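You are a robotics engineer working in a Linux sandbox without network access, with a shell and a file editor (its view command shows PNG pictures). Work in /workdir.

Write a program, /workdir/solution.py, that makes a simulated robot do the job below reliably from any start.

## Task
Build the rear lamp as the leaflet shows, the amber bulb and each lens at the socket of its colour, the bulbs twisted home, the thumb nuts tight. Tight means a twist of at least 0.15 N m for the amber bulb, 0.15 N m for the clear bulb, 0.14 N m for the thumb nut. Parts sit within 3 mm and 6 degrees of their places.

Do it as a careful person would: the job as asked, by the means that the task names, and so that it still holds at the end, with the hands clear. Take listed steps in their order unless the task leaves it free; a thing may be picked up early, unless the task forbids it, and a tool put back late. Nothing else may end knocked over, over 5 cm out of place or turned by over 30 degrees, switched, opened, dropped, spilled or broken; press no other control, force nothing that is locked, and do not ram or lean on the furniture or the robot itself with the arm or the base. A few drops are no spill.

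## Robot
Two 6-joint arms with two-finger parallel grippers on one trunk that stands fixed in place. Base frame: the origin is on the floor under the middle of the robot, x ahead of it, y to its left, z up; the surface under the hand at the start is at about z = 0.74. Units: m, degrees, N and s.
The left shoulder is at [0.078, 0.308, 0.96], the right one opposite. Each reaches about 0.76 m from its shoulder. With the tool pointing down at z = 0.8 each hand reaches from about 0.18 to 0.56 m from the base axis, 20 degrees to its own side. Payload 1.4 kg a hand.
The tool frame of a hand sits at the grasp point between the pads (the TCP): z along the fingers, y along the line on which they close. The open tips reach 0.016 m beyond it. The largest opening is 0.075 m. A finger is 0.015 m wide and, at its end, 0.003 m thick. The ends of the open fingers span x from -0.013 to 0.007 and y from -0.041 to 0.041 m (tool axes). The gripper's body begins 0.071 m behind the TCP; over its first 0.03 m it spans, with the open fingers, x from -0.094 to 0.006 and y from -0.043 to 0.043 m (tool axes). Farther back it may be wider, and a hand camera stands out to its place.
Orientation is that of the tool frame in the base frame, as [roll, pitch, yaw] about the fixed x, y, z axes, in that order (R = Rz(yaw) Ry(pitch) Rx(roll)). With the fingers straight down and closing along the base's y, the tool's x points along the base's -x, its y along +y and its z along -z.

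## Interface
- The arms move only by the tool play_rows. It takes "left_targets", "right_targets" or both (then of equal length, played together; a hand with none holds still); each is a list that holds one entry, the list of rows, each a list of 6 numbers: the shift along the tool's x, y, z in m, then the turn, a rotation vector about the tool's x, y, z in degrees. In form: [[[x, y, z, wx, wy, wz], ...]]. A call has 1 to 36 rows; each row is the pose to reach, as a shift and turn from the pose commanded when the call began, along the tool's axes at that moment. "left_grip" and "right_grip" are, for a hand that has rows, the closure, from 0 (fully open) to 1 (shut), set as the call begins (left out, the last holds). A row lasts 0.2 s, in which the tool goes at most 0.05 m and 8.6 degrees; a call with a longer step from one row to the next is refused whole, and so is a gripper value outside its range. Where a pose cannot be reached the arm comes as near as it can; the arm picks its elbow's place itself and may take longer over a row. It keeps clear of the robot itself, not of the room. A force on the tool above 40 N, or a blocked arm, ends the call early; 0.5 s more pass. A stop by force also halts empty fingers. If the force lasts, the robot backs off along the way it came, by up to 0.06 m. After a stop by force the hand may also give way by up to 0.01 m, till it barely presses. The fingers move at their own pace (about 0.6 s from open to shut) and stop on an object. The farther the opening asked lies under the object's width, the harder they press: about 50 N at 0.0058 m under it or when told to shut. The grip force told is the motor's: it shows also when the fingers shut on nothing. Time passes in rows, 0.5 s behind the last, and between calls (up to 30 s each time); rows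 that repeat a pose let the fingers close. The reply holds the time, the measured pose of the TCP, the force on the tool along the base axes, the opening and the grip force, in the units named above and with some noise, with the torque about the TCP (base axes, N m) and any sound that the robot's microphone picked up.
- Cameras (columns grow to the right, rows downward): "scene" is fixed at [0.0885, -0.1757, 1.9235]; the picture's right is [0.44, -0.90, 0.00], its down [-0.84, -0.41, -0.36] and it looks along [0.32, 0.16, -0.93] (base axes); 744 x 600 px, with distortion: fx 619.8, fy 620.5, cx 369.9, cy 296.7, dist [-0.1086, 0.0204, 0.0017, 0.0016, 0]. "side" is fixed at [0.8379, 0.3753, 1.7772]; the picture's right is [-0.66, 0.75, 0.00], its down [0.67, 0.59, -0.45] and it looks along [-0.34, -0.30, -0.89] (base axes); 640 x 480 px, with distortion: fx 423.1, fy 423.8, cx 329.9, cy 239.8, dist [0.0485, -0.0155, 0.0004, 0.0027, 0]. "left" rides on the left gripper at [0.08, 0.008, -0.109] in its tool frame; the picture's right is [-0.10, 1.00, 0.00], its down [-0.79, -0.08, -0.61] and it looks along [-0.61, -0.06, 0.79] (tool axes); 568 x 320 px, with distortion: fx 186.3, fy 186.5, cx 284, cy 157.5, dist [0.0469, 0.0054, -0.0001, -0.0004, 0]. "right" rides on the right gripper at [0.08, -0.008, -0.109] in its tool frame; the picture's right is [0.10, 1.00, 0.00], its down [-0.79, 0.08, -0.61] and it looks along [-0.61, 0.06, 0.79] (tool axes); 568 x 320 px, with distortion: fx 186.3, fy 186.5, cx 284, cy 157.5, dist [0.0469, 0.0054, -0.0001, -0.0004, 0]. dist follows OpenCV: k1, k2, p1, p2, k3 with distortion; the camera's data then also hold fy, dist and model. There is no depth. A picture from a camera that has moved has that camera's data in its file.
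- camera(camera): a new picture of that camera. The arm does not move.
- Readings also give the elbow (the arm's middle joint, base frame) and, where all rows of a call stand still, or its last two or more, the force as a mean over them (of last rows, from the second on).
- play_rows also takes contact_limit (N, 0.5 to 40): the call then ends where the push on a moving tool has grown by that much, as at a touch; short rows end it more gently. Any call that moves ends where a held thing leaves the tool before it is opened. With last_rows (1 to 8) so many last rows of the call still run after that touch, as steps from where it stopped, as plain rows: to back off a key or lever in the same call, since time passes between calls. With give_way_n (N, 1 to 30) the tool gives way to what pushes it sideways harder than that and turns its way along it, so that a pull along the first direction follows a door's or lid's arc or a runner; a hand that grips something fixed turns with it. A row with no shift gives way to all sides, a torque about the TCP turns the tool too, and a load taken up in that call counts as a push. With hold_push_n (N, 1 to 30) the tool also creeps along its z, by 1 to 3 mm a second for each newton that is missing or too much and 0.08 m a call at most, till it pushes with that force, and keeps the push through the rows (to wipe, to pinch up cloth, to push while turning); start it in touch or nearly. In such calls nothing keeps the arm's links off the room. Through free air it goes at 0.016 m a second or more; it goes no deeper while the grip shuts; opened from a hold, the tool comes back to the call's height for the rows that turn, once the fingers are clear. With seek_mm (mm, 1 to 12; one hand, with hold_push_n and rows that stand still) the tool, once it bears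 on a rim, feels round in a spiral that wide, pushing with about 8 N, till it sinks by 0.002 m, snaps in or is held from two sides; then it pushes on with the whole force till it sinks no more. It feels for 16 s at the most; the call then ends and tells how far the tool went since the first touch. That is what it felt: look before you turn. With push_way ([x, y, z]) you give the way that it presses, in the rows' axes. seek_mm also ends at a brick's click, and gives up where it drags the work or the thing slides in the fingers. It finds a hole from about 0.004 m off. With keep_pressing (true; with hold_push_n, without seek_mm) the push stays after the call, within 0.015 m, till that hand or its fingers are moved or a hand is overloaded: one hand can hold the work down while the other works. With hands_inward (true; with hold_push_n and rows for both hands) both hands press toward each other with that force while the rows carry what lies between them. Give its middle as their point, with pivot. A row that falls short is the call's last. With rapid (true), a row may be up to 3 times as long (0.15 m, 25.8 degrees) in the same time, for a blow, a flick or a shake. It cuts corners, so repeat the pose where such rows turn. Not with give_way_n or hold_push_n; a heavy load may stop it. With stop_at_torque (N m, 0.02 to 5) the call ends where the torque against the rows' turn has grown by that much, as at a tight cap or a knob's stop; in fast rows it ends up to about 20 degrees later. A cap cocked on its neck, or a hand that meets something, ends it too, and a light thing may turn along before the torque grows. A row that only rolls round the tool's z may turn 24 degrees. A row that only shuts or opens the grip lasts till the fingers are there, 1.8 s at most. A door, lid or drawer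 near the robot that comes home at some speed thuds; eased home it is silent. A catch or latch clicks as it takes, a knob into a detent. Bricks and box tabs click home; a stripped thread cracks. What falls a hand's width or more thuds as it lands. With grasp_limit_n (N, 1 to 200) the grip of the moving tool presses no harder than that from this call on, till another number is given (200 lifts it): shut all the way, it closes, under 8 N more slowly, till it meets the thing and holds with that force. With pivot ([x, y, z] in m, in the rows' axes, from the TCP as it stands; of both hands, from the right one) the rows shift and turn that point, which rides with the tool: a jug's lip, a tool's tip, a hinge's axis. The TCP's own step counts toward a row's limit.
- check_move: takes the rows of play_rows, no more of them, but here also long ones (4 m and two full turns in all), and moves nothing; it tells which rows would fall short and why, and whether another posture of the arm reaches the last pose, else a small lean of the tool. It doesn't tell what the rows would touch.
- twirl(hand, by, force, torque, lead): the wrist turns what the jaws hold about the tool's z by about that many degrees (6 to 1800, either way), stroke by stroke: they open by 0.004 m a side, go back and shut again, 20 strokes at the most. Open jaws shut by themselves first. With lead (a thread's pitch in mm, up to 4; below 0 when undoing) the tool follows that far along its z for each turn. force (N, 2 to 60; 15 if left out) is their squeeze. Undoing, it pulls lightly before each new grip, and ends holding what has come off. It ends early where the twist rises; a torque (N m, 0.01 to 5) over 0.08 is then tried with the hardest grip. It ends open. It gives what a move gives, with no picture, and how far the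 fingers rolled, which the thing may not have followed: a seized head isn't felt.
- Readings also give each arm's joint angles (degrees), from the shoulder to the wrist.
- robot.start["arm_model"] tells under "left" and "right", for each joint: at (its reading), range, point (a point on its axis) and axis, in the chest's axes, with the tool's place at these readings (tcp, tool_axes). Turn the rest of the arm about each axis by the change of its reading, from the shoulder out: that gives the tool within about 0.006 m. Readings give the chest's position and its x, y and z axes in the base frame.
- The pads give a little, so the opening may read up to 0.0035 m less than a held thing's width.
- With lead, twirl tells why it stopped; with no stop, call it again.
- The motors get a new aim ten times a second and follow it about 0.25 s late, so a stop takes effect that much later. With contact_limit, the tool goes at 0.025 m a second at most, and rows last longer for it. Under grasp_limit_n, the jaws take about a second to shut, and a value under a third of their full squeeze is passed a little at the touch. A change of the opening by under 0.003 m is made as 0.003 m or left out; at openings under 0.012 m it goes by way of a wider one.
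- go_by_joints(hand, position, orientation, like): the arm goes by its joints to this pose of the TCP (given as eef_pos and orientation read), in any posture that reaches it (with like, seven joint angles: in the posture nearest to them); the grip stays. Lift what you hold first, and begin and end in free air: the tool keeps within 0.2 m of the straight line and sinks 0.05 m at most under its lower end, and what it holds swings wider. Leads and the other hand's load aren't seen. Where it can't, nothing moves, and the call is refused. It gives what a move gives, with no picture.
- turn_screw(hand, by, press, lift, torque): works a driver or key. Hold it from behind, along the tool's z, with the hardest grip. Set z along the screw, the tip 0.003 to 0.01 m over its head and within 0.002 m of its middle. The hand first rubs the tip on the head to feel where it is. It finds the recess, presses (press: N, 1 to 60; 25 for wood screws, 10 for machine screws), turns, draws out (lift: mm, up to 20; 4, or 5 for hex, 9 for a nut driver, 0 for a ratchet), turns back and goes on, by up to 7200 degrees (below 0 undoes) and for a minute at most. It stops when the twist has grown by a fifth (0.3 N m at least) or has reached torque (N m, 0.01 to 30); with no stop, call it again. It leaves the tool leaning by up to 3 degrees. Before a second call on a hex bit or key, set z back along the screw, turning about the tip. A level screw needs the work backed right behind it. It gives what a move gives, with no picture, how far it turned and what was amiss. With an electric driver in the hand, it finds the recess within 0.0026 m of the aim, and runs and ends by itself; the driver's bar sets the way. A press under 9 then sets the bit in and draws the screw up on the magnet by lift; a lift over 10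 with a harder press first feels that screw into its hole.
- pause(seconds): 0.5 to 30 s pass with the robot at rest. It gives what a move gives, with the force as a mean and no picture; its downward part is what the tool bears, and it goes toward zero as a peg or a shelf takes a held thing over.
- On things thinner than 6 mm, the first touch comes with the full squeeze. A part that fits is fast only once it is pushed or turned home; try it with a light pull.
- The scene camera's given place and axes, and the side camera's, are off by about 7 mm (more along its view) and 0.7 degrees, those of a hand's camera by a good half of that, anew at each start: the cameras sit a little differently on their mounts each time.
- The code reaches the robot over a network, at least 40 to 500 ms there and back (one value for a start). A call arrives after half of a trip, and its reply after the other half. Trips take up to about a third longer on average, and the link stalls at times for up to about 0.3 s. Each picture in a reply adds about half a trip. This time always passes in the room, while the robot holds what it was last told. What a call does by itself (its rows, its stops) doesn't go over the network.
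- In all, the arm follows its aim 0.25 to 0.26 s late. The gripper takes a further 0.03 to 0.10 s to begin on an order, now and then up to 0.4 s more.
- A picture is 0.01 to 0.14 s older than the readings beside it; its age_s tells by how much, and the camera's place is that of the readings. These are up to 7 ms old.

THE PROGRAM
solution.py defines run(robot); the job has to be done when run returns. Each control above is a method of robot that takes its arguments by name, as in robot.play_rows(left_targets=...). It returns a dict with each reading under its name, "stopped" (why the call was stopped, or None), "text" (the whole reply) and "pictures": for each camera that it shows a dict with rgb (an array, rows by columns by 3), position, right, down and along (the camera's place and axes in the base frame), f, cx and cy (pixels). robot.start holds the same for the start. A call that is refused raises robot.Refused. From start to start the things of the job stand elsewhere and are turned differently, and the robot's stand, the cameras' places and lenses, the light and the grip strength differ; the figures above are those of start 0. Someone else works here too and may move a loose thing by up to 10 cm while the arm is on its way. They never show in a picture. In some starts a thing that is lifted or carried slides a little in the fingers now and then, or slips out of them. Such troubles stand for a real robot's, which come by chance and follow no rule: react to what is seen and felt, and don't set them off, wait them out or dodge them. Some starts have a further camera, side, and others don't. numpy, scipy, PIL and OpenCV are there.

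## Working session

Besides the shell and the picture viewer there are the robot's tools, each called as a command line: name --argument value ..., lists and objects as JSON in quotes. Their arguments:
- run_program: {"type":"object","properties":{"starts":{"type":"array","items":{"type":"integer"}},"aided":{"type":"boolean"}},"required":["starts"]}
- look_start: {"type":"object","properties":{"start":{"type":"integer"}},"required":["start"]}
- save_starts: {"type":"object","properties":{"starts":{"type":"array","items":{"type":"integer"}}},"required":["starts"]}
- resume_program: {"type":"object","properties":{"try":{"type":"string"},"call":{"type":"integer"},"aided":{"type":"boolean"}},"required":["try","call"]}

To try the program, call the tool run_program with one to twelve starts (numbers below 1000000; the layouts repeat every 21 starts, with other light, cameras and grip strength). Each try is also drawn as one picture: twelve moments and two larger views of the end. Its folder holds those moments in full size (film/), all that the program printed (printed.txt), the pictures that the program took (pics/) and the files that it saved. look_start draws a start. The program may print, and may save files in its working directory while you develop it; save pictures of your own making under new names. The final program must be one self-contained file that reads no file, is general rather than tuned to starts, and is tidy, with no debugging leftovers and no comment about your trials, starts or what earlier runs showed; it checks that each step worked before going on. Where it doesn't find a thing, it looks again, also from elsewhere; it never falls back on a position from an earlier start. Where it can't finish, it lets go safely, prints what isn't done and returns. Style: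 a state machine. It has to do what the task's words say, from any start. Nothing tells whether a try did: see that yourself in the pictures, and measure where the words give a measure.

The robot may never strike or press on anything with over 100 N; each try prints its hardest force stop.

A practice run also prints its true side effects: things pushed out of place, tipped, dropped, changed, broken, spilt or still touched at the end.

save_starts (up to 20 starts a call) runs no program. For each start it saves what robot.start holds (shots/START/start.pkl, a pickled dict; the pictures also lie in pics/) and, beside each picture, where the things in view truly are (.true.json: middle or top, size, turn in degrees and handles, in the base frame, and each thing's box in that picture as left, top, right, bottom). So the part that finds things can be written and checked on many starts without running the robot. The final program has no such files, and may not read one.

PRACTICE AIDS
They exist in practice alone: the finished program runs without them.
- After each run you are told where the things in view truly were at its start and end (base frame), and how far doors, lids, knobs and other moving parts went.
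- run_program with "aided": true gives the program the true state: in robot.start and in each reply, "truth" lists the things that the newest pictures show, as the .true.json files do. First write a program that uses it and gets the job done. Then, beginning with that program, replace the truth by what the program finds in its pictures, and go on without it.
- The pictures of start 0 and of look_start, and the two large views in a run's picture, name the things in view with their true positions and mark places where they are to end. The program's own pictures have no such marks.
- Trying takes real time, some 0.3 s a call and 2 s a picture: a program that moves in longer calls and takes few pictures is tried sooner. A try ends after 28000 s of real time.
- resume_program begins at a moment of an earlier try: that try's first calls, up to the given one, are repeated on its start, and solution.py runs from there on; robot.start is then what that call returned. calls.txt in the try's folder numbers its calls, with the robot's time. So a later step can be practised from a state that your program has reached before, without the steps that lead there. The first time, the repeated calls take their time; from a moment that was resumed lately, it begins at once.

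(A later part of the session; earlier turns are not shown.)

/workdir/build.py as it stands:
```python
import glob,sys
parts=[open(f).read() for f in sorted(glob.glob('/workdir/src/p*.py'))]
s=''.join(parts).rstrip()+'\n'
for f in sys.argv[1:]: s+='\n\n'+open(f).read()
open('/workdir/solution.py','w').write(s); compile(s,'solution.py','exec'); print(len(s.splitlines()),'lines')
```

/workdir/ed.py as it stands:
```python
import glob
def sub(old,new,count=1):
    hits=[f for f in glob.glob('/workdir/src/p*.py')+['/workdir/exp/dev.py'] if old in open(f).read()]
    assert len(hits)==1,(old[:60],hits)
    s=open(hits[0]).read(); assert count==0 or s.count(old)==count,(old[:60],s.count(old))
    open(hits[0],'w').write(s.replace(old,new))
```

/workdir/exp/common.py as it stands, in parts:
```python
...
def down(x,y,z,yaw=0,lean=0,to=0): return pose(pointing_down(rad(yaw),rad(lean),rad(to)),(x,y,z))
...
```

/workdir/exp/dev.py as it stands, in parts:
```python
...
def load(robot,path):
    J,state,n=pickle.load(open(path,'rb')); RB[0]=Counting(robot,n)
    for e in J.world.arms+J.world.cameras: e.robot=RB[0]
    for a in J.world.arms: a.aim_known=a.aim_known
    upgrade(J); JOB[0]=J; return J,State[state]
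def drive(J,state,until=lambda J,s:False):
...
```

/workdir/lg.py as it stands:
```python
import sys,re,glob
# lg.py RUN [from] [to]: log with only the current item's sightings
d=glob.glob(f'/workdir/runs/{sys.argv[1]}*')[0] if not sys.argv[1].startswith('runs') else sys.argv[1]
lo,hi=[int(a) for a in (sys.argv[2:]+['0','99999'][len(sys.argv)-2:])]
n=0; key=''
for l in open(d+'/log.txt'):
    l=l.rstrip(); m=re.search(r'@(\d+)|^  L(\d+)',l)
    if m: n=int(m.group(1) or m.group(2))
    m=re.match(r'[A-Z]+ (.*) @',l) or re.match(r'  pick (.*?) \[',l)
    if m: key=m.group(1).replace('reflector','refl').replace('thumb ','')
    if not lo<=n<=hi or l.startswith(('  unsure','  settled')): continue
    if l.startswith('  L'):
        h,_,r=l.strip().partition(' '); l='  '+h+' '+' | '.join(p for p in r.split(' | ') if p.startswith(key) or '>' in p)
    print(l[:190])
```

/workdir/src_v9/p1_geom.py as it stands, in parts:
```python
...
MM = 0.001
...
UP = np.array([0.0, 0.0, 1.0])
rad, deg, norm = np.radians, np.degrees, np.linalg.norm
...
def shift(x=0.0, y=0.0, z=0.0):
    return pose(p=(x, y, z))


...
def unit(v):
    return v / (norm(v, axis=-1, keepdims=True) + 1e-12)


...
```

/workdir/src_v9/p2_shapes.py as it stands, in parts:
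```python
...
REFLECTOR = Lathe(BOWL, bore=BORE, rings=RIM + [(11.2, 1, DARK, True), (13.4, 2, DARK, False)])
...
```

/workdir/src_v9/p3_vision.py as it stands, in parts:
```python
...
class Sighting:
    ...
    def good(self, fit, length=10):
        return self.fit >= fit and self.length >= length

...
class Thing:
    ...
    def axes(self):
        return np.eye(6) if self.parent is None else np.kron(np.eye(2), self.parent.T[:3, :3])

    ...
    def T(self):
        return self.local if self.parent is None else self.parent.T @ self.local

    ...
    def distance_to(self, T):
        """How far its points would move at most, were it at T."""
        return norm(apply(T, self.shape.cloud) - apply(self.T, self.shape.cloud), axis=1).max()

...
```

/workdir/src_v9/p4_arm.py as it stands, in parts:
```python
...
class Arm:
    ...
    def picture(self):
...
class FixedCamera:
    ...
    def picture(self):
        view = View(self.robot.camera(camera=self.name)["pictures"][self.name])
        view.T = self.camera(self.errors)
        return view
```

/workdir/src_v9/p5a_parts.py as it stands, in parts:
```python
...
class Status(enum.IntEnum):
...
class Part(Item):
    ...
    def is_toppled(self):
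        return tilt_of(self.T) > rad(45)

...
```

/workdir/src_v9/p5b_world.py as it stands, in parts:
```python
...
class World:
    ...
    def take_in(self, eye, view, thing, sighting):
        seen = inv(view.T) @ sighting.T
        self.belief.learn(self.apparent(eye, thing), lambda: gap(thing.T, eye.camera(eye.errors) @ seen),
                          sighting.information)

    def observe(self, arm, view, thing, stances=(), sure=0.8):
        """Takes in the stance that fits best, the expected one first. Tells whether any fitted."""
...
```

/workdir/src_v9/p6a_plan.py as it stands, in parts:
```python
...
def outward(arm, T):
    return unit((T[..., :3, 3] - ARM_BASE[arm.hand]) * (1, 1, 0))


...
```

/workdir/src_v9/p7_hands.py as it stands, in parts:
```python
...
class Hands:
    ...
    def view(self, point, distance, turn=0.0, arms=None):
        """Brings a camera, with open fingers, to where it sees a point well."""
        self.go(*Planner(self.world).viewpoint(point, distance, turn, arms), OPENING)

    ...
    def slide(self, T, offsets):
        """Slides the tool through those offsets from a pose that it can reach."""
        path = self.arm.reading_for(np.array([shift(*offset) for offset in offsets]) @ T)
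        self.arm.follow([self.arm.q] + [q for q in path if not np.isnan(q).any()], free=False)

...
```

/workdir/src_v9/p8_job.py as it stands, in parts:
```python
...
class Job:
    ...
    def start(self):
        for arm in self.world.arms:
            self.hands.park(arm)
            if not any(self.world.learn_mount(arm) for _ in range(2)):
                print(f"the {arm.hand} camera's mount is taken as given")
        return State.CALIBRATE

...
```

View /workdir/v/m.jpg

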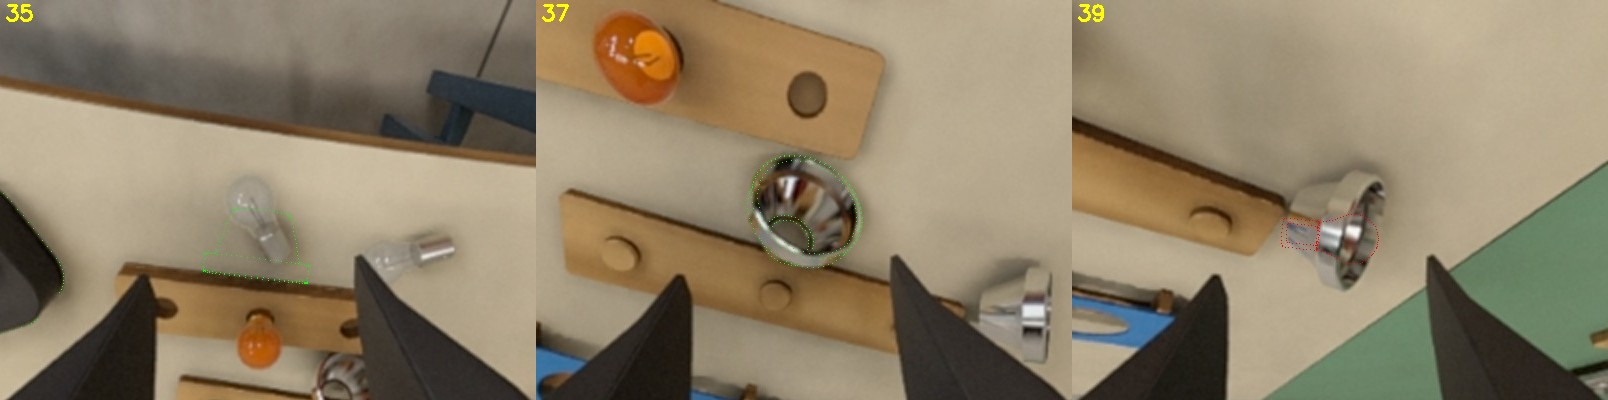

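```bash
cd /workdir && python3 - <<'E'
from ed import sub
sub('''    def read(self, view):
        """Takes from a picture, to which its outline was fitted, what the outline does not tell."""
''','''    def is_proven(self, view, sighting):
        return True

    def read(self, view):
        """Takes from a picture, to which its outline was fitted, what the outline does not tell."""
''')
sub('''    seat, hover, mouth, aim = 8 * MM, 40 * MM, 26.5 * MM, 7 * MM

    def __init__(self, belief):
        super().__init__(belief, "reflector", REFLECTOR)
''','''    seat, hover, mouth, aim = 8 * MM, 40 * MM, 26.5 * MM, 7 * MM
    glimpses = ()

    def __init__(self, belief):
        super().__init__(belief, "reflector", REFLECTOR)

    def is_proven(self, view, sighting):
        """On its side, with its mouth hidden, other things can pass for it; then it has to be seen from two places."""
        eye = view.T[:3, 3]
        self.glimpses += ((eye, self.T),)
        return (not self.is_toppled() or sighting.length > 110
                or any(norm(eye - place) > 0.03 and self.distance_to(T) < 0.012 for place, T in self.glimpses))
''')
sub('''        """Takes in the stance that fits best, the expected one first. Tells whether any fitted."""''',
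'''        """Takes in the stance that fits best, the expected one first. Gives its sighting, or None if none fits."""''')
sub('''        if merit <= 0:
            return False
''','''        if merit <= 0:
            return None
''')
sub('''        self.take_in(arm, view, thing, best)
        return True
''','''        self.take_in(arm, view, thing, best)
        return best
''')
sub('''        if not self.observe(arm, view, item, stances, sure):
            return False
''','''        sighting = self.observe(arm, view, item, stances, sure)
        if sighting is None or item.status < Status.KNOWN and not item.is_proven(view, sighting):
            return False
''')
sub("hits += w.observe(arm, w.picture(arm), item)","hits += w.observe(arm, w.picture(arm), item) is not None")
E
for s in 54 58 65 68 53; do echo == $s; grep -B5 -A7 "not where it was" runs/084_start$s/log.txt | grep -v "settled" | sed 's/seal [01][.0-9]*\/[0-9]*e[^ ]* | //; s/bezel [01][.0-9]*\/[0-9]*e[^ ]* | //' | cut -c1-210; done
```

```text
== 54
  L206 housing? 0.51/286e[2,-5,0] | refl 0.68~0.67/224e[2,-5,0]
FETCH reflector @206 t434
  pick reflector [568.  -66.2 756.2] right cost 2.4 lean 25 pitch 25 -> [ 447.7 -171.7  751.3]
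  L214 refl? 0.03>0.30/89e[-22,52,0]
  L216 refl? 0.04>0.30/132e[-22,52,0]
  ** fetch: the reflector is not where it was
RECOVER reflector @217 t469
SURVEY reflector @218 t471
INSPECT reflector @218 t471
  L220 refl? 0.04>0.36/87e[-22,52,0]
  L222 refl? 0.05>0.29/97e[-22,52,0]
  L224 housing? 0.66/442e[2,-5,0] | refl? 0.00>0.31/142e[-22,52,0]
SURVEY reflector @224 t484
--
  torque 8 14 20 31 34 40 w 18.5 turned 2170
FETCH thumb nut @764 t1692
  pick thumb nut [464.7 517.9 747. ] left cost 1.4 lean 0 pitch 0 -> [448.5  41.4 791.4]
  L770 nut? 0.00>0.06/36e[24,749,-42]
  L772 nut? 0.00~0.00/29e[24,749,-42]
  ** fetch: the thumb nut is not where it was
RECOVER thumb nut @773 t1712
SURVEY thumb nut @774 t1714
INSPECT thumb nut @774 t1714
  L777 nut? 0.08~0.00/35e[24,749,-42]
  L779 nut? 0.03~0.03/37e[24,749,-42]
  L781 nut? 0.03>0.12/41e[24,749,-42]
SURVEY thumb nut @781 t1726
== 58
HAUL reflector @53 t117
  pick reflector [495.1 101.1 756.1] left cost 0.5 lean 5 pitch 5 -> [478. 506. 740.]
  L56 housing 0.91/262e[0,-4,0] | refl? 0.50/289e[1,-4,0] | refl 0.72~0.73/242e[1,-4,0]
  L58 housing 0.91/260e[1,-4,0] | refl? 0.50/234e[1,-4,0] | refl? 0.00>0.21/62e[63,45,0]
  L60 housing 0.95/260e[1,-4,0] | refl? 0.51/252e[1,-4,0] | refl? 0.00>0.10/207e[63,45,0]
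  ** haul: the reflector is not where it was
RECOVER reflector @61 t136
SURVEY reflector @62 t137
INSPECT reflector @62 t137
  L64 housing 0.85/164e[1,-4,0] | refl? 0.00>0.07/144e[63,45,0]
  L66 housing 0.94/100e[1,-5,0] | refl 0.73/156e[1,-4,0] | refl? 0.00>0.10/129e[63,45,0]
  L68 housing 0.91/246e[1,-4,0] | refl 0.69/190e[1,-4,0] | refl? 0.01>0.09/132e[63,45,0]
SURVEY reflector @68 t150
== 65
HAUL reflector @108 t250
FETCH reflector @108 t250
  pick reflector [427.6 378.6 756.1] left cost 1.7 lean 0 pitch 0 -> [436.4  74.1 751. ]
  L113 refl? 0.19>0.50/67e[-52,-18,0]
  L115 refl? 0.20>0.55/73e[-52,-18,0]
  ** fetch: the reflector is not where it was
RECOVER reflector @116 t275
SURVEY reflector @117 t276
INSPECT reflector @117 t276
  L119 refl? 0.55/324e[3,1,0] | refl? 0.20>0.48/71e[-52,-18,0]
  L121 refl? 0.23>0.52/84e[-52,-18,0]
  L123 refl? 0.19>0.51/89e[-52,-18,0]
SURVEY reflector @123 t290
== 68
  L206 housing 0.88/380e[-1,-1,0] | refl 0.89~0.89/184e[-1,-1,0]
FETCH reflector @206 t402
  pick reflector [584.9 162.8 763.8] left cost 3.0 lean 30 pitch 30 -> [ 406.6 -147.   751. ]
  L209 refl? 0.28>0.50/155e[-11,20,3]t61/0
  L211 refl? 0.23>0.50/142e[-11,20,3]t61/0
  ** fetch: the reflector is not where it was
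RECOVER reflector @212 t420
SURVEY reflector @213 t421
INSPECT reflector @213 t421
  L215 housing 0.88/328e[0,0,0] | refl? 0.22>0.57/107e[-11,20,3]t61/0
  L217 refl 0.35>0.55/140e[-7,5,0]t61/65
FETCH reflector @217 t430
  pick reflector [588.9 147.5 761.4] right cost 6.7 lean 61 pitch 60 WALL -> [570.   84.2 753.3]
== 53
  torque 3 12 10 23 25 30 w 18.9 turned 2170
FETCH thumb nut @686 t1391
  pick thumb nut [ 551.6 -184.3  746.8] right cost 6.8 lean 35 pitch 35 -> [554.  38. 740.]
  L689 nut? 0.00>0.11/42e[90,7,0]
  L691 nut? 0.00~0.00/46e[93,7,0]
  ** fetch: the thumb nut is not where it was
RECOVER thumb nut @692 t1404
SURVEY thumb nut @693 t1405
INSPECT thumb nut @693 t1405
  L696 nut? 0.00~0.00/39e[93,7,0]
  L698 housing 0.86/83e[5,-1,0] | nut? 0.00>0.05/42e[93,7,0]
  L700 housing 0.88/92e[4,-1,0] | nut? 0.00~0.00/40e[93,7,0]
SURVEY thumb nut @700 t1415
```

```bash
cd /workdir && F='s/seal [01][.0-9]*\/[0-9]*e[^ ]* | //; s/bezel [01][.0-9]*\/[0-9]*e[^ ]* | //; s/[a-z]* lens[?]* [01][.0-9]*\/[0-9]*e[^ ]* | //g'; python3 lg.py runs/084_start68 217 250 | sed "$F" | cut -c1-170; echo; grep -n "nut" runs/084_start54/log.txt | sed "$F" | cut -c1-230 | head -30
```

```text
  L217 refl 0.35>0.55/140e[-7,5,0]t61/65
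FETCH reflector @217 t430
  pick reflector [588.9 147.5 761.4] right cost 6.7 lean 61 pitch 60 WALL -> [570.   84.2 753.3]
  L223 refl 0.47>0.73/110e[-3,3,-1]t61/60
  L225 refl 0.53~0.63/109e[-3,3,-1]t61/61
  shut 1.2 47.4 z56
  L231 refl 0.55>0.81/99e[-3,5,1]t55/54
  L233 refl 0.76/100e[-2,3,0]t63/62
  release reflector off [ 0.1  0.  -0.1] tilt 0.4 F [-5.1 -3.3  3.6]
  L237 refl 0.60~0.62/221e[-2,3,0]t61/62
FETCH reflector @237 t482
  pick reflector [566.2  71.6 760.8] right cost 2.3 lean 48 pitch 15 -> [ 408.3 -144.7  751. ]
  L239 refl 0.72~0.77/334e[-2,3,0]t61/62
  L241 refl 0.72~0.85/327e[-2,3,0]t61/62
  shut 51.6 49.7 z34
  L246 refl 0.73/244e[-2,5,1]t61/62
FIT reflector @246 t502
  L248 refl 0.69/248e[1,3,-1]t1/2
  L250 refl 0.76/247e[0,3,0]t1/2
  release reflector off [ 1.2 -0.9  1.5] tilt 0.4 F [0.8 1.1 3.3]

3:  survey scene [ 396. -616.  594.] leaflet  | housing e[17,5,0] | seal e[14,10,0] | bezel e[20,2,0] | reflector block  | bulb block  | red lens e[14,0,0] | amber lens e[17,0,0] | clear lens e[16,-6,0] | reflector e[15,6,0] | ref
12:  survey scene [ 386. -616.  586.] leaflet  | housing e[6,1,0] | seal e[4,2,0] | bezel e[7,-1,0] | reflector block  | bulb block  | red lens e[3,-3,0] | amber lens e[6,-2,0] | clear lens e[6,-8,0] | reflector e[5,1,0] | reflect
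19:  L37 housing 0.92/205e[5,-2,0] | clear lens 0.71>0.73/144e[7,-2,0] | nut 1.00/54e[5,-3,0]
33:  L57 refl 0.29>0.65/233e[-2,-8,0] | nut 0.74~0.74/24e[-96,829,0]
50:  L83 housing 0.90/208e[3,-4,0] | nut 0.98/73e[3,-4,0] | clear lens 0.82/160e[5,-4,0]
51:  L85 housing 0.87/199e[3,-4,0] | nut 0.98/90e[3,-4,0] | clear lens 0.87/172e[5,-3,0]
55:  L92 nut 0.97/82e[3,-4,0] | clear lens 0.85/118e[3,-4,2]t3/0
57:  L96 nut 1.00/70e[3,-4,0] | clear lens 0.83~0.77/160e[4,-4,0]
73:  L134 nut? 0.50/24e[-97,828,0] | refl 0.68~0.68/242e[-2,-8,0]
74:  L136 nut? 0.30/30e[-97,828,0] | refl 0.79~0.79/252e[-2,-8,0]
154:  L268 nut? 0.00/48e[-96,828,0] | amber bulb? 0.49>0.51/44e[-3,-6,0]t81/82
156:  L272 nut? 0.00/46e[-96,829,0] | amber bulb 0.73~0.72/59e[-2,-5,0]t82/82
159:  L276 nut? 0.02/64e[-96,829,0] | amber bulb 0.81/74e[-2,-6,0]t82/82
160:  L278 seal? 0.48/198e[1,-5,0] | nut? 0.02/64e[-96,829,0] | amber bulb 0.71~0.78/75e[-2,-6,0]t82/82
185:  L333 nut? 0.00/24e[-97,828,0] | clear bulb 0.73~0.73/80e[-1,-7,0]t81/82
188:  L335 nut? 0.02/31e[-96,828,0] | clear bulb 0.60~0.67/87e[-2,-7,0]t81/82
189:  L337 nut? 0.00/32e[-96,828,0] | clear bulb 0.62~0.65/92e[-2,-8,0]t81/82
340:FETCH thumb nut @618 t1377
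341:  pick thumb nut [ 424.2 -436.6  746.6] right cost 1.4 lean 0 pitch 0 -> [ 444.9 -233.6  791.6]
342:  L622 nut 1.00/36e[2,-5,0]
343:  L624 nut 1.00/46e[2,-4,0]
346:  L631 nut 1.00/26e[2,-5,0]t1/1
347:FIT thumb nut @631 t1400
348:  L633 housing 0.67~0.67/290e[2,-4,0] | nut 1.00/26e[2,-4,-1]
350:  L635 housing 0.84/313e[2,-4,0] | nut 0.61/26e[1,-4,-2]t1/0
355:  release thumb nut off [-1.   0.6 -3.4] tilt 1.9 F [-6.1 -2.3  1.5]
356:TURN thumb nut @645 t1432
357:  turn thumb nut right 0 120 -100
385:FETCH thumb nut @764 t1692
386:  pick thumb nut [464.7 517.9 747. ] left cost 1.4 lean 0 pitch 0 -> [448.5  41.4 791.4]
```

```bash
cd /workdir && F='s/seal [01][.0-9]*\/[0-9]*e[^ ]* | //; s/bezel [01][.0-9]*\/[0-9]*e[^ ]* | //; s/[a-z]* lens[?]* [01][.0-9]*\/[0-9]*e[^ ]* | //g'; for s in 54 77; do grep -B22 -A12 "nut does not go in" runs/084_start$s/log.txt | sed "$F" | cut -c1-170; echo; done
```

```text
  stir [ 2.8 -1.   2.5] [-7.4 -4.7  1.4]
  leeway 1 3.0 inH [135.7  -1.2  48.7]
  leeway 0 9.3 inH [141.6  -7.9  49.6]
  withdraw True [ 0.9 -0.4 -3.1]
  unsure [1.3 0.9] z 0.9 major 31 sight 52 -0.68 tool y 138
  settled [ 0.5 -0.4 -2.8] 0
  L819 housing 0.64/136e[2,-5,0] | nut 1.00/30e[1,-6,1]
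  stir [3.9 3.  2. ] [ 5.5  3.9 -0.6]
  leeway 1 3.2 inH [136.1  -0.2  48.4]
  leeway 0 10.1 inH [142.5  -7.6  48.2]
  stir [10.8  6.2 -1.8] [-5.5 -5.8 -0.1]
  leeway 1 6.7 inH [136.4   0.   48.1]
  withdraw True [ 0.   0.2 -3.4]
  unsure [1.3 0.9] z 0.9 major 32 sight 52 -0.69 tool y 138
  L831 housing 0.73/135e[0,-5,0] | nut 0.86/28e[0,-5,-1]
  settled [ 0.1 -0.6 -0.9] 3
  stir [0.2 0.3 2. ] [ 0.6 -0.1  6.6]
  leeway 1 3.0 inH [136.6  -1.9  48. ]
  leeway 0 9.3 inH [143.2  -7.9  48.7]
  stir [7.1 4.7 2.5] [-7.1 -5.7  0.8]
  leeway 1 8.7 inH [138.9 -10.3  49.1]
  withdraw True [ 0.1  0.2 -2.7]
  ** fit: the thumb nut does not go in
RECOVER thumb nut @844 t1866
  shut 18.5 27.0 z87
  L847 nut 1.00/29e[2,-5,1]t1/1
FIT thumb nut @847 t1869
  L849 housing 0.59~0.57/206e[1,-5,0] | nut 1.00/29e[1,-5,0]t1/0
  unsure [1.4 0.8] z 1.0 major 7 sight 14 -0.71 tool y 100
  L851 housing 0.73/196e[1,-5,0] | nut 1.00/29e[1,-5,-1]t1/1
  settled [ 0.4  0.5 -0.3] 5
  stir [2.1 1.9 2. ] [ 0.3 -0.1  3.8]
  leeway 1 3.4 inH [137.   -1.9  48. ]
  leeway 0 9.2 inH [140.7  -9.1  48.2]
  stir [9.8 3.2 2.5] [-7.1 -5.9  1. ]

  leeway 0 8.6 inH [-142.     8.2   47.3]
  stir [8.  6.8 2.9] [-5.3 -5.5  1.5]
  leeway 1 6.3 inH [-139.1    1.7   46.2]
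  withdraw True [-1.1 -0.2 -2.5]
  unsure [1.3 0.8] z 0.9 major 32 sight 52 -0.77 tool y 137
  L738 housing 0.70/178e[3,-2,0] | nut 1.00/24e[3,0,-2]t1/1
  settled [-0.1 -0.2 -2.4] 2
  stir [0.9 1.1 2. ] [ 0.3 -0.3  3.8]
  leeway 1 2.5 inH [-137.8    1.2   45.6]
  leeway 0 7.4 inH [-140.7    6.5   46.4]
  stir [8.7 6.5 1.8] [-3.9 -3.6  1.6]
  leeway 1 6.8 inH [-123.9    0.6   44. ]
  withdraw True [ 0.   0.3 -3.5]
  unsure [1.3 0.8] z 1.0 major 32 sight 51 -0.77 tool y 137
  L752 housing 0.71/178e[3,-2,0] | nut 0.89/25e[2,0,-2]
  settled [ 1.5 -0.1 -0.8] 5
  stir [2.7 0.8 2. ] [ 1.  -0.1  2.9]
  leeway 1 2.7 inH [-137.3    1.1   45.3]
  leeway 0 6.9 inH [-140.1    5.8   46.4]
  stir [4.2 3.3 1.9] [-6.3 -5.1  1.7]
  leeway 1 12.2 inH [-133.6    8.7   46.5]
  withdraw True [-0.8 -1.1 -2.6]
  ** fit: the thumb nut does not go in
RECOVER thumb nut @767 t1571
  shut 18.5 27.7 z85
  L770 nut 1.00/23e[4,-1,-1]
FIT thumb nut @770 t1574
  L772 housing 0.69~0.64/108e[2,-1,0] | nut 1.00/23e[2,-1,0]t1/1
  unsure [1.1 1. ] z 1.1 major 84 sight 101 -0.77 tool y -174
  L774 housing 0.55/121e[2,0,0] | nut 1.00/23e[2,-2,0]t1/0
  settled [-1.5 -0.2 -3.6] 5
  stir [2.  2.9 2. ] [ 0.2 -0.4  1.9]
  leeway 1 5.1 inH [-138.5    3.7   49.3]
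  stir [4.7 2.6 0.9] [-7.2 -5.3  1.1]
  leeway 1 10.8 inH [-138.8    5.2   49.3]
```

```bash
cd /workdir && grep "^83[2-9]\|^84[0-2]" runs/084_start54/trace.txt | sed 's/lag//' | cut -c1-150; for f in runs/084_*/log.txt runs/079_*/log.txt; do awk -v f=$f '/^FIT thumb/{on=1} on&&/leeway/{s=s" "$2":"$3} on&&/withdraw/{s=s" |"} on&&/release/{print substr(f,6,11), s; s=""; on=0}' $f; done | cut -c1-260
```

```text
832 r settle thread_on tcp [448.5  39.3  82.3] inH [138.8  -3.1  59.6]   w 18.5 27.2 [-0.3 -1.1  2.3] 0.04
833 r settle thread_on tcp [448.5  39.   80.1] inH [138.5  -3.2  57.4]   w 18.5 27.5 [1.4 0.8 1.5] 0.09
834 r settle thread_on tcp [447.6  39.3  79.7] inH [138.8  -2.2  57.1]   w 18.5 27.2 [-0.4 -1.7  1.4] 0.08
835 r sink thread_on tcp [446.5  39.2  70.8] inH [138.5  -1.1  48.1]   w 18.5 27.8 [ 0.6 -0.1  6.6] 0.09
836 r slide stir tcp [447.   38.   71.7] inH [137.5  -1.6  49. ]   w 18.5 27.5 [-1.   0.7 -3.5] -0.04
837 r slide leeway tcp [445.8  39.8  71.8] inH [139.1  -0.8  49.1]   w 18.5 27.1 [ 5.5  3.5 -0.2] 0.05
838 r slide leeway tcp [447.5  37.1  70.7] inH [136.6  -1.9  48. ]   w 18.5 27.3 [-7.9 -4.6  0. ] -0.05
839 r slide leeway tcp [447.4  36.5  71.3] inH [136.5  -2.2  48.7]   w 18.5 27.4 [ 5.5  6.5 -0.7] -0.06
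840 r slide leeway tcp [453.4  43.6  71.4] inH [143.2  -7.9  48.7]   w 18.5 27.2 [-7.1 -5.7  0.8] 0.04
841 r slide stir tcp [450.3  41.1  70.7] inH [140.7  -5.3  48. ]   w 18.5 27.3 [-4.2 -0.8  2.6] -0.08
842 r slide leeway tcp [448.4  44.3  72.7] inH [144.   -3.6  50.1]   w 18.5 27.8 [7.4 4.  0. ] 0.08
084_start53  1:1.8 0:1.7
084_start53  1:2.4 0:0.8
084_start54  1:3.1 0:0.7
084_start54  1:3.8 1:3.0 0:9.3 | 1:3.2 0:10.1 1:6.7 | 1:3.0 0:9.3 1:8.7 | 1:3.4 0:9.2 1:9.0 | 1:3.3 0:9.3 1:8.1 | 1:7.0 1:2.9 0:1.2
084_start58  1:2.5 0:1.2
084_start58  1:2.5 0:0.5
084_start60  1:2.6 0:1.3
084_start60  1:2.3 0:1.5
084_start65  1:2.2 0:1.0
084_start65  1:2.6 0:0.2
084_start68  1:2.8 0:0.9
084_start68  1:0.7 0:3.1
084_start71  1:3.9 1:4.0 | 1:3.5 0:1.9
084_start71  1:2.4 0:0.8
084_start72  1:1.6 0:1.7
084_start72  1:2.3 0:1.3
084_start76  1:1.8 0:1.5
084_start76  1:3.4 0:1.3
084_start77  1:1.9 0:1.5
084_start77  1:2.8 0:8.6 1:6.3 | 1:2.5 0:7.4 1:6.8 | 1:2.7 0:6.9 1:12.2 | 1:5.1 1:10.8 | 1:2.4 0:2.2
084_start83  1:2.6 0:1.3
084_start83  1:2.8 0:13.3 1:2.3 0:0.1
079_start43  1:2.3 0:1.3
079_start43  1:2.1 0:1.3
079_start44  1:1.6 0:1.8
079_start44  1:2.1 0:11.3 1:9.8 1:3.2 0:13.1 1:2.8 0:9.5 1:2.6 0:1.8
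079_start46  1:1.6 0:2.2
079_start46  1:3.2 0:1.7
079_start47  1:3.0 0:1.0
079_start47  1:0.9 0:3.0
079_start50  1:3.7 1:3.5 0:1.9
079_start50  1:2.0 0:1.1
079_start51  1:2.0 0:1.4
079_start51  1:2.0 0:1.1
079_start52  1:2.1 0:1.3
079_start52  1:2.9 0:0.9
079_start55  1:1.5 0:1.4
079_start55  1:3.1 0:0.5
079_start56  1:1.7 0:1.6
079_start56  1:2.5 0:5.5 1:2.7 0:1.7
079_start59  1:2.7 0:1.2
079_start59  1:2.6 0:1.1
```

```bash
cd /workdir && grep "sink thread_on\|leeway\|stir" runs/084_start54/trace.txt | awk '$1>790' | sed 's/lag//; s/w 18.* \[/[/' | cut -c1-130 | head -70; grep "sink thread_on" runs/084_start77/trace.txt | cut -c1-100
```

```text
808 r sink thread_on tcp [444.9  38.   70.9] inH [138.2   0.2  48.6]   [0.6 0.8 3.6] 0.06
809 r slide stir tcp [445.9  36.7  71.9] inH [136.9  -0.8  49.6]   [ 0.4  1.5 -3.3] -0.1
810 r slide leeway tcp [444.5  38.9  71.7] inH [138.9   0.2  49.4]   [ 6.9  4.  -0.4] 0.05
811 r slide leeway tcp [446.8  35.8  71.4] inH [136.3  -1.6  49.2]   [-7.4 -4.7  1.4] -0.05
812 r slide stir tcp [447.4  35.   71.8] inH [135.2  -2.6  49.6]   [ 1.6  2.5 -2.1] -0.05
813 r slide leeway tcp [445.1  38.2  71.8] inH [138.5  -0.4  49.5]   [ 7.   5.3 -0.7] 0.09
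814 r slide leeway tcp [446.4  35.2  71. ] inH [135.7  -1.2  48.7]   [-7.2 -4.1  0.6] 0.0
815 r slide leeway tcp [446.4  34.5  71.6] inH [135.5  -1.6  49.4]   [ 4.8  7.5 -0.6] -0.07
816 r slide leeway tcp [453.2  41.   71.8] inH [141.6  -7.9  49.6]   [-6.3 -6.4  0.5] 0.11
820 r sink thread_on tcp [447.3  39.1  74.2] inH [139.1  -0.9  52. ]   [ 5.5  3.9 -0.6] 0.04
821 r slide stir tcp [447.   36.7  72.6] inH [136.4  -0.6  50.3]   [-1.4 -0.5 -4. ] -0.08
822 r slide leeway tcp [445.2  39.2  71.5] inH [138.8   1.1  49.3]   [ 7.   5.  -0.1] 0.04
823 r slide leeway tcp [446.8  36.2  70.7] inH [136.1  -0.2  48.4]   [-5.9 -3.7  0.4] -0.09
824 r slide leeway tcp [446.6  35.6  71.4] inH [135.9  -0.4  49.2]   [ 5.3  7.3 -0.6] -0.09
825 r slide leeway tcp [454.2  42.4  70.4] inH [142.5  -7.6  48.2]   [-5.5 -5.8 -0.1] 0.06
826 r slide stir tcp [444.   36.2  71. ] inH [135.6   2.7  48.7]   [-3.  -1.9 -0.1] -0.04
827 r slide leeway tcp [441.2  40.5  72.4] inH [140.    5.3  50.1]   [6.  4.2 0.3] 0.06
828 r slide leeway tcp [446.7  36.6  70.4] inH [136.4   0.   48.1]   [-8.3 -3.8  0.4] -0.09
835 r sink thread_on tcp [446.5  39.2  70.8] inH [138.5  -1.1  48.1]   [ 0.6 -0.1  6.6] 0.09
836 r slide stir tcp [447.   38.   71.7] inH [137.5  -1.6  49. ]   [-1.   0.7 -3.5] -0.04
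837 r slide leeway tcp [445.8  39.8  71.8] inH [139.1  -0.8  49.1]   [ 5.5  3.5 -0.2] 0.05
838 r slide leeway tcp [447.5  37.1  70.7] inH [136.6  -1.9  48. ]   [-7.9 -4.6  0. ] -0.05
839 r slide leeway tcp [447.4  36.5  71.3] inH [136.5  -2.2  48.7]   [ 5.5  6.5 -0.7] -0.06
840 r slide leeway tcp [453.4  43.6  71.4] inH [143.2  -7.9  48.7]   [-7.1 -5.7  0.8] 0.04
841 r slide stir tcp [450.3  41.1  70.7] inH [140.7  -5.3  48. ]   [-4.2 -0.8  2.6] -0.08
842 r slide leeway tcp [448.4  44.3  72.7] inH [144.   -3.6  50.1]   [7.4 4.  0. ] 0.08
843 r slide leeway tcp [455.2  39.   71.7] inH [138.9 -10.3  49.1]   [-7.4 -4.5  1.2] -0.07
857 r sink thread_on tcp [446.3  40.6  70.6] inH [139.   -0.9  47.6]   [ 0.3 -0.1  3.8] 0.04
858 r slide stir tcp [446.6  39.2  71.1] inH [137.6  -1.4  48.1]   [-1.1  0.8 -3.5] -0.07
859 r slide leeway tcp [445.4  41.4  70.4] inH [139.5  -0.2  47.3]   [-6.4 -8.4  0.9] 0.06
860 r slide leeway tcp [447.   38.2  71. ] inH [137.   -1.9  48. ]   [ 5.6  7.8 -0.3] -0.08
861 r slide leeway tcp [445.1  39.6  71.3] inH [138.7  -0.5  48.3]   [7.1 5.1 0.2] 0.05
862 r slide leeway tcp [454.   41.8  71.1] inH [140.7  -9.1  48.2]   [-7.1 -5.9  1. ] -0.06
863 r slide stir tcp [448.6  41.6  70.2] inH [140.1  -3.5  47.2]   [0.2 1.9 3.1] -0.03
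864 r slide leeway tcp [449.8  48.2  71.2] inH [146.7  -4.8  48.3]   [-7.4 -7.1  1.1] 0.04
865 r slide leeway tcp [450.9  39.2  71.9] inH [138.1  -6.   48.9]   [6.2 7.6 1.3] -0.01
871 r sink thread_on tcp [446.4  41.6  70.4] inH [140.   -0.2  47.3]   [ 0.5 -0.5  4.8] 0.02
872 r slide stir tcp [446.8  40.6  71.1] inH [139.1  -0.6  48.1]   [ 3.5  3.1 -2.4] -0.1
873 r slide leeway tcp [445.9  42.3  70.3] inH [140.5   0.2  47.3]   [-5.8 -8.5  0.2] 0.04
874 r slide leeway tcp [447.1  39.2  70.9] inH [138.   -1.1  47.9]   [6.3 8.  0.4] -0.06
875 r slide leeway tcp [445.4  40.4  71.1] inH [139.5   0.1  48.1]   [6.1 6.  0.1] 0.05
876 r slide leeway tcp [454.6  41.9  71.1] inH [140.8  -8.7  48.2]   [-7.9 -5.5 -0.3] -0.05
877 r slide stir tcp [450.7  42.8  70.3] inH [141.4  -4.9  47.3]   [-6.5 -6.  -0.1] 0.0
878 r slide leeway tcp [451.6  50.3  69.7] inH [149.   -5.9  46.7]   [-7.4 -7.2 -0.4] 0.08
879 r slide leeway tcp [456.   42.9  71. ] inH [142.  -10.7  48.1]   [ 2.5  3.6 -1.2] -0.03
886 r sink thread_on tcp [447.4  39.   71.3] inH [136.7  -0.9  48.2]   [ 0.2 -0.2  4.5] 0.07
887 r slide stir tcp [449.8  38.4  72.4] inH [136.1  -3.6  49.3]   [ 3.3  3.9 -1.6] -0.05
888 r slide leeway tcp [448.   45.8  71.3] inH [143.6  -1.8  48.2]   [-7.3 -7.1  0.5] 0.06
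889 r slide leeway tcp [448.5  38.8  70.8] inH [136.9  -2.4  47.7]   [ 5.8  7.9 -0.3] -0.16
890 r slide stir tcp [448.1  38.9  70.4] inH [136.8  -1.8  47.3]   [-4.7 -3.5 -0.6] -0.06
891 r slide leeway tcp [447.2  41.6  69.9] inH [139.2  -0.7  46.8]   [-6.4 -7.9  0.6] 0.06
892 r slide leeway tcp [448.5  38.9  70.5] inH [137.1  -2.4  47.5]   [5.1 9.  0. ] -0.11
893 r slide leeway tcp [447.   40.3  70.9] inH [138.9  -1.2  47.9]   [7.1 5.1 0.5] 0.07
894 r slide leeway tcp [448.4  39.6  69.8] inH [137.6  -1.7  46.7]   [-8.1 -5.3  1. ] -0.11
582 r sink thread_on tcp [ 483.1 -233.    69. ] inH [138.2   1.   47.5] lag  w 18.7 28.2 [ 0.  -1.4 
727 r sink thread_on tcp [398.7  27.5  67. ] inH [-139.2    0.7   46.3] lag  w 18.7 27.5 [-1.2 -1.4 
741 r sink thread_on tcp [396.9  26.3  67.4] inH [-137.5   -2.6   46.6] lag  w 18.7 27.9 [ 0.3 -0.3 
758 r sink thread_on tcp [402.9  28.9  67.2] inH [-138.     3.8   46.5] lag  w 18.7 27.2 [ 1.  -0.1 
780 r sink thread_on tcp [404.2  30.1  70.5] inH [-139.6    1.4   50.3] lag  w 18.5 27.9 [ 0.2 -0.4 
793 r sink thread_on tcp [406.6  27.4  69.8] inH [-136.1    2.    49.8] lag  w 18.7 27.3 [1.5 0.6 6.
```

```bash
cd /workdir && python3 - <<'E'
from ed import sub
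sub('''        """How far the tool follows, when it is drawn to and fro along one of its axes, pressing lightly down."""
        arm, ends = self.arm, []
        centre, way = shift(z=-2 * MM) @ arm.T, unit(arm.T[:3, axis] * (1, 1, 0))
        for sign in (1, -1):
            self.slide(centre, np.outer((0, 3, 6, 8, 8), way * sign * MM))
''','''        """How far the tool follows, when it is drawn to and fro along one of its axes. It presses lightly down, and
        a little more on its way outward, where it tends to ride up."""
        arm, ends = self.arm, []
        centre, way = shift(z=-2 * MM) @ arm.T, unit(arm.T[:3, axis] * (1, 1, 0))
        for pull in (way, -way):
            dip = 0.22 * max(pull @ outward(arm, centre), 0)
            self.slide(centre, np.outer((0, 3, 6, 8, 8), (pull - dip * UP) * MM))
''')
sub('''                if sighting.good(thing.least_fit + 0.15, 20):
                    self.take_in(arm, view, thing, sighting)
''','''                if sighting.good(thing.least_fit + 0.15, 20):
                    self.take_in(arm, view, thing, sighting)
                elif thing in self.small_parts and sighting.length > 40 and sighting.fit < 0.1:
                    thing.status = Status.SPOTTED
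''')
E
ls runs/084_start54/ck_8* runs/084_start77/ck_7*; grep -n "^FIT thumb" runs/084_start54/log.txt runs/084_start77/log.txt;  F='s/seal [01][.0-9]*\/[0-9]*e[^ ]* | //; s/bezel [01][.0-9]*\/[0-9]*e[^ ]* | //; s/[a-z]* lens[?]* [01][.0-9]*\/[0-9]*e[^ ]* | //g'; grep -B12 -A26 "no way to bring the seal" runs/084_start65/log.txt | sed "$F" | cut -c1-170;
```

```text
runs/084_start54/ck_800.pkl
runs/084_start54/ck_844.pkl
runs/084_start54/ck_847.pkl
runs/084_start54/ck_896.pkl
runs/084_start77/ck_708.pkl
runs/084_start77/ck_719.pkl
runs/084_start77/ck_74.pkl
runs/084_start77/ck_767.pkl
runs/084_start77/ck_770.pkl
runs/084_start54/log.txt:347:FIT thumb nut @631 t1400
runs/084_start54/log.txt:407:FIT thumb nut @800 t1764
runs/084_start54/log.txt:440:FIT thumb nut @847 t1869
runs/084_start77/log.txt:311:FIT thumb nut @575 t1191
runs/084_start77/log.txt:356:FIT thumb nut @719 t1466
runs/084_start77/log.txt:389:FIT thumb nut @770 t1574
  shut 0.0 44.0 z113
SURVEY seal @392 t881
  survey scene [ 388. -612.  586.] leaflet  | housing e[5,3,0] | seal e[6,3,-13] | reflector block  | bulb block  | red lens e[5,2,0] | thumb nut e[5,2,0]
INSPECT housing @394 t888
  L398 housing 0.73~0.73/357e[5,1,0]
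INSPECT seal @398 t898
  L400 housing 0.71/351e[5,1,0] | seal 1.00/79e[10,3,-13]
INSPECT thumb nut @400 t900
  L402 nut 0.97/38e[5,2,0]
INSPECT red lens @402 t904
  L404 housing? 0.41/275e[3,1,0] | nut 0.98/58e[5,2,0] | red lens 0.87~0.87/139e[5,2,0]
FETCH seal @404 t906
  ** fetch: there is no way to bring the seal to its seat
RECOVER seal @404 t906
SURVEY seal @406 t912
INSPECT seal @406 t912
  L411 housing 0.70/377e[5,3,0] | seal 0.00>0.81/320e[5,3,1]
CHECK seal @411 t926
  seated 0.82 d1.5 [-0.3 -0.8 -0.4] t0
  astray 0.78 d6.9 [-0.2 -2.1  3.2] t4
  L413 housing 0.58~0.37/277e[4,2,0] | seal? 0.82~0.78/326e[4,1,1]
  L418 housing? 0.62/479e[4,2,0]
  pressed [0. 0. 0.] True h -0.5
  L424 housing? 0.64/431e[4,2,0] | nut 0.97/49e[4,2,0]
  pressed [0. 0. 0.] True h -0.2
CHECK seal @428 t970
  seated 0.80 d1.9 [-1.2  0.2  0.1] t0
  astray 0.85 d3.8 [-0.9  0.6 -1.1] t2
  L431 housing? 0.54~0.47/284e[4,3,0] | seal 0.80~0.85/315e[4,3,1]
HAUL red lens @431 t974
FETCH red lens @431 t974
  pick red lens [ 586.6 -200.1  759.3] right cost 1.3 lean 20 pitch 20 -> [440.2  -0.2 775.6]
  L435 bezel? 0.69/196e[4,1,0] | red lens 0.88/140e[4,2,0]
  L437 red lens 0.79~0.79/154e[4,3,0]
  settled [-1.   0.6 -0.1] 3
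  shut 57.4 22.3 z28
  L446 red lens 0.89/100e[4,3,0]t1/2
FIT red lens @446 t1009
  L448 housing 0.89/280e[3,3,0] | red lens 0.88/102e[4,3,0]t3/1
```

```bash
cd /workdir; grep -n "dip = " src/p7_hands.py; grep -n "sighting.fit < 0.1" src/p5b_world.py; grep -n "is_proven" src/*.py; python3 lg.py runs/084_start65 372 412 | cut -c1-200 | head -30; python3 ml.py runs/084_start65 400 411
```

```text
266:            dip = 0.22 * max(pull @ outward(arm, centre), 0)
231:                elif thing in self.small_parts and sighting.length > 40 and sighting.fit < 0.1:
src/p5a_parts.py:70:    def is_proven(self, view, sighting):
src/p5a_parts.py:249:    def is_proven(self, view, sighting):
src/p5b_world.py:240:        if sighting is None or item.status < Status.KNOWN and not item.is_proven(view, sighting):
FETCH seal @372 t836
  pick seal [733.8 324.2 757.8] left cost 13.8 lean 48 pitch 48 -> [441.1  -0.9 790.5]
  L378 seal 0.89/782e[3,3,0]
  L380 seal 0.85/756e[4,3,0]
  shut 17.5 21.8 z30
  L387 seal 0.92/694e[3,2,2]t1/1
FIT seal @387 t868
  ** fit: the left arm stopped: stopped in row 24 (left hand): the held thing left the tool; the commanded pose is now the measured one
RECOVER seal @388 t875
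  shut 0.0 44.0 z113
SURVEY seal @392 t881
  survey scene [ 388. -612.  586.] leaflet  | housing e[5,3,0] | seal e[6,3,-13] | reflector block  | bulb block  | red lens e[5,2,0] | thumb nut e[5,2,0]
INSPECT housing @394 t888
  L398 housing 0.73~0.73/357e[5,1,0]
INSPECT seal @398 t898
  L400 seal 1.00/79e[10,3,-13]
INSPECT thumb nut @400 t900
  L402 nut 0.97/38e[5,2,0]
INSPECT red lens @402 t904
  L404 red lens 0.87~0.87/139e[5,2,0]
FETCH seal @404 t906
  ** fetch: there is no way to bring the seal to its seat
RECOVER seal @404 t906
SURVEY seal @406 t912
INSPECT seal @406 t912
  L411 seal 0.00>0.81/320e[5,3,1]
CHECK seal @411 t926
  seated 0.82 d1.5 [-0.3 -0.8 -0.4] t0
  astray 0.78 d6.9 [-0.2 -2.1  3.2] t4
```

```bash
cd /workdir && cat > exp/y.py <<'E'
def run(robot):
    t=robot.start['time_s']
    CK='/workdir/runs/084_start54/ck_800.pkl' if t>1600 else '/workdir/runs/084_start77/ck_719.pkl'
    J,state=load(robot,CK)
    s0=J.setbacks
    drive(J,state,lambda J,s:s.name=='TURN' or J.setbacks>s0)
E
python3 build.py exp/dev.py exp/y.py
```

```text
2918 lines
```

resume_program --try "runs/084_start54" --call 800 --aided true

```text
start 54: the program ran to its end; ended at 1791 s after 12 calls; force stops 0; side effects: none; picture: runs/085_start54/film.png
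truly, at the start (base frame, m): lamp housing middle [0.606, -0.104, 0.764], turned -173.0 degrees; reflector bowl middle [0.45, 0.501, 0.756], turned -88.0 degrees; amber lens middle [0.545, -0.444, 0.759], turned -135.0 degrees; reflector bowl middle [0.701, 0.019, 0.756], turned -122.0 degrees; red lens middle [0.578, -0.244, 0.759], turned -90.0 degrees; reflector bowl middle [0.543, 0.096, 0.756], turned -83.0 degrees; clear lens middle [0.468, -0.316, 0.759], turned -89.0 degrees; blue seal middle [0.696, 0.322, 0.758], turned -98.0 degrees; chrome bezel middle [0.706, -0.386, 0.76], turned -97.0 degrees; amber bulb middle [0.418, 0.225, 0.751], turned -179.0 degrees; clear bulb middle [0.45, 0.136, 0.751], turned 97.0 degrees; clear bulb middle [0.425, 0.307, 0.751], turned 73.0 degrees; thumb nut middle [0.561, -0.312, 0.747], turned 140.0 degrees; thumb nut middle [0.422, -0.432, 0.747], turned 2.0 degrees; bulb block middle [0.483, 0.276, 0.748], turned -90.0 degrees; reflector block middle [0.578, 0.306, 0.747], turned -90.0 degrees
truly, at the end (base frame, m): lamp housing middle [0.451, -0.093, 0.764], turned -91.0 degrees; reflector bowl middle [0.446, -0.019, 0.764], turned -164.0 degrees; amber lens middle [0.446, -0.019, 0.791], turned -85.0 degrees; reflector bowl middle [0.443, -0.167, 0.764], turned 168.0 degrees; red lens middle [0.445, -0.093, 0.791], turned -47.0 degrees; reflector bowl middle [0.445, -0.093, 0.764], turned -112.0 degrees; clear lens middle [0.444, -0.167, 0.791], turned -29.0 degrees; blue seal middle [0.445, -0.093, 0.771], turned -91.0 degrees; chrome bezel middle [0.445, -0.093, 0.779], turned -91.0 degrees; amber bulb middle [0.445, -0.019, 0.777], turned 105.0 degrees; clear bulb middle [0.444, -0.167, 0.777], turned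 166.0 degrees; clear bulb middle [0.444, -0.093, 0.777], turned 74.0 degrees; thumb nut middle [0.446, 0.045, 0.795], turned -168.0 degrees; thumb nut middle [0.443, -0.231, 0.789], turned 9.0 degrees; bulb block middle [0.483, 0.276, 0.748], turned -90.0 degrees; reflector block middle [0.578, 0.306, 0.747], turned -90.0 degrees
setbacks 2
```

resume_program --try "runs/084_start77" --call 719 --aided true

```text
start 77: the program ran to its end; ended at 1517 s after 22 calls; force stops 0; side effects: none; picture: runs/086_start77/film.png
truly, at the start (base frame, m): lamp housing middle [0.575, -0.014, 0.764], turned -90.0 degrees; reflector bowl middle [0.453, 0.475, 0.756], turned 128.0 degrees; amber lens middle [0.513, -0.51, 0.759], turned 3.0 degrees; reflector bowl middle [0.531, 0.336, 0.764], turned -83.0 degrees; red lens middle [0.44, -0.117, 0.759], turned -26.0 degrees; reflector bowl middle [0.701, -0.015, 0.756], turned -122.0 degrees; clear lens middle [0.548, -0.348, 0.759], turned 28.0 degrees; blue seal middle [0.697, 0.346, 0.758], turned -63.0 degrees; chrome bezel middle [0.668, -0.385, 0.76], turned -87.0 degrees; amber bulb middle [0.378, 0.235, 0.751], turned -53.0 degrees; clear bulb middle [0.435, 0.021, 0.751], turned 159.0 degrees; clear bulb middle [0.367, 0.351, 0.751], turned -45.0 degrees; thumb nut middle [0.388, -0.271, 0.747], turned 120.0 degrees; thumb nut middle [0.445, -0.452, 0.747], turned -158.0 degrees; bulb block middle [0.433, 0.276, 0.748], turned -90.0 degrees; reflector block middle [0.53, 0.299, 0.747], turned -98.0 degrees
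truly, at the end (base frame, m): lamp housing middle [0.445, -0.097, 0.764], turned -73.0 degrees; reflector bowl middle [0.417, -0.029, 0.764], turned 24.0 degrees; amber lens middle [0.417, -0.028, 0.791], turned 67.0 degrees; reflector bowl middle [0.438, -0.1, 0.764], turned -141.0 degrees; red lens middle [0.438, -0.099, 0.791], turned -24.0 degrees; reflector bowl middle [0.46, -0.171, 0.764], turned -98.0 degrees; clear lens middle [0.46, -0.17, 0.791], turned 13.0 degrees; blue seal middle [0.438, -0.1, 0.771], turned -73.0 degrees; chrome bezel middle [0.438, -0.099, 0.779], turned -73.0 degrees; amber bulb middle [0.416, -0.029, 0.777], turned 102.0 degrees; clear bulb middle [0.46, -0.17, 0.777], turned -147.0 degrees; clear bulb middle [0.438, -0.099, 0.777], turned 91.0 degrees; thumb nut middle [0.479, -0.231, 0.789], turned 86.0 degrees; thumb nut middle [0.397, 0.032, 0.795], turned -95.0 degrees; bulb block middle [0.433, 0.276, 0.748], turned -90.0 degrees; reflector block middle [0.53, 0.299, 0.747], turned -98.0 degrees
setbacks 0
```

```bash
cd /workdir; grep -h "leeway\|withdraw\|release\|\*\*\|END" runs/085_*/log.txt runs/086_*/log.txt | cut -c1-120
```

```text
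  leeway 1 2.0 inH [136.4  -0.7  48.8]
  leeway 0 1.4 inH [137.5   0.2  48.6]
  release thumb nut off [-0.5  0.2  0.6] tilt 1.3 F [-6.7 -6.6  0.4]
END TURN calls 812 t 1790.9 real 34 cpu 2 setbacks 2
  leeway 1 3.3 inH [-138.5    0.1   45.9]
  leeway 0 8.1 inH [-142.6    5.6   46.7]
  leeway 1 2.2 inH [-138.8    0.1   45.6]
  leeway 0 1.1 inH [-140.2   -0.8   45.8]
  release thumb nut off [-2.2 -0.8 -2.2] tilt 1.2 F [-6.3 -7.1  1.3]
END TURN calls 741 t 1516.7 real 69 cpu 2 setbacks 0
```

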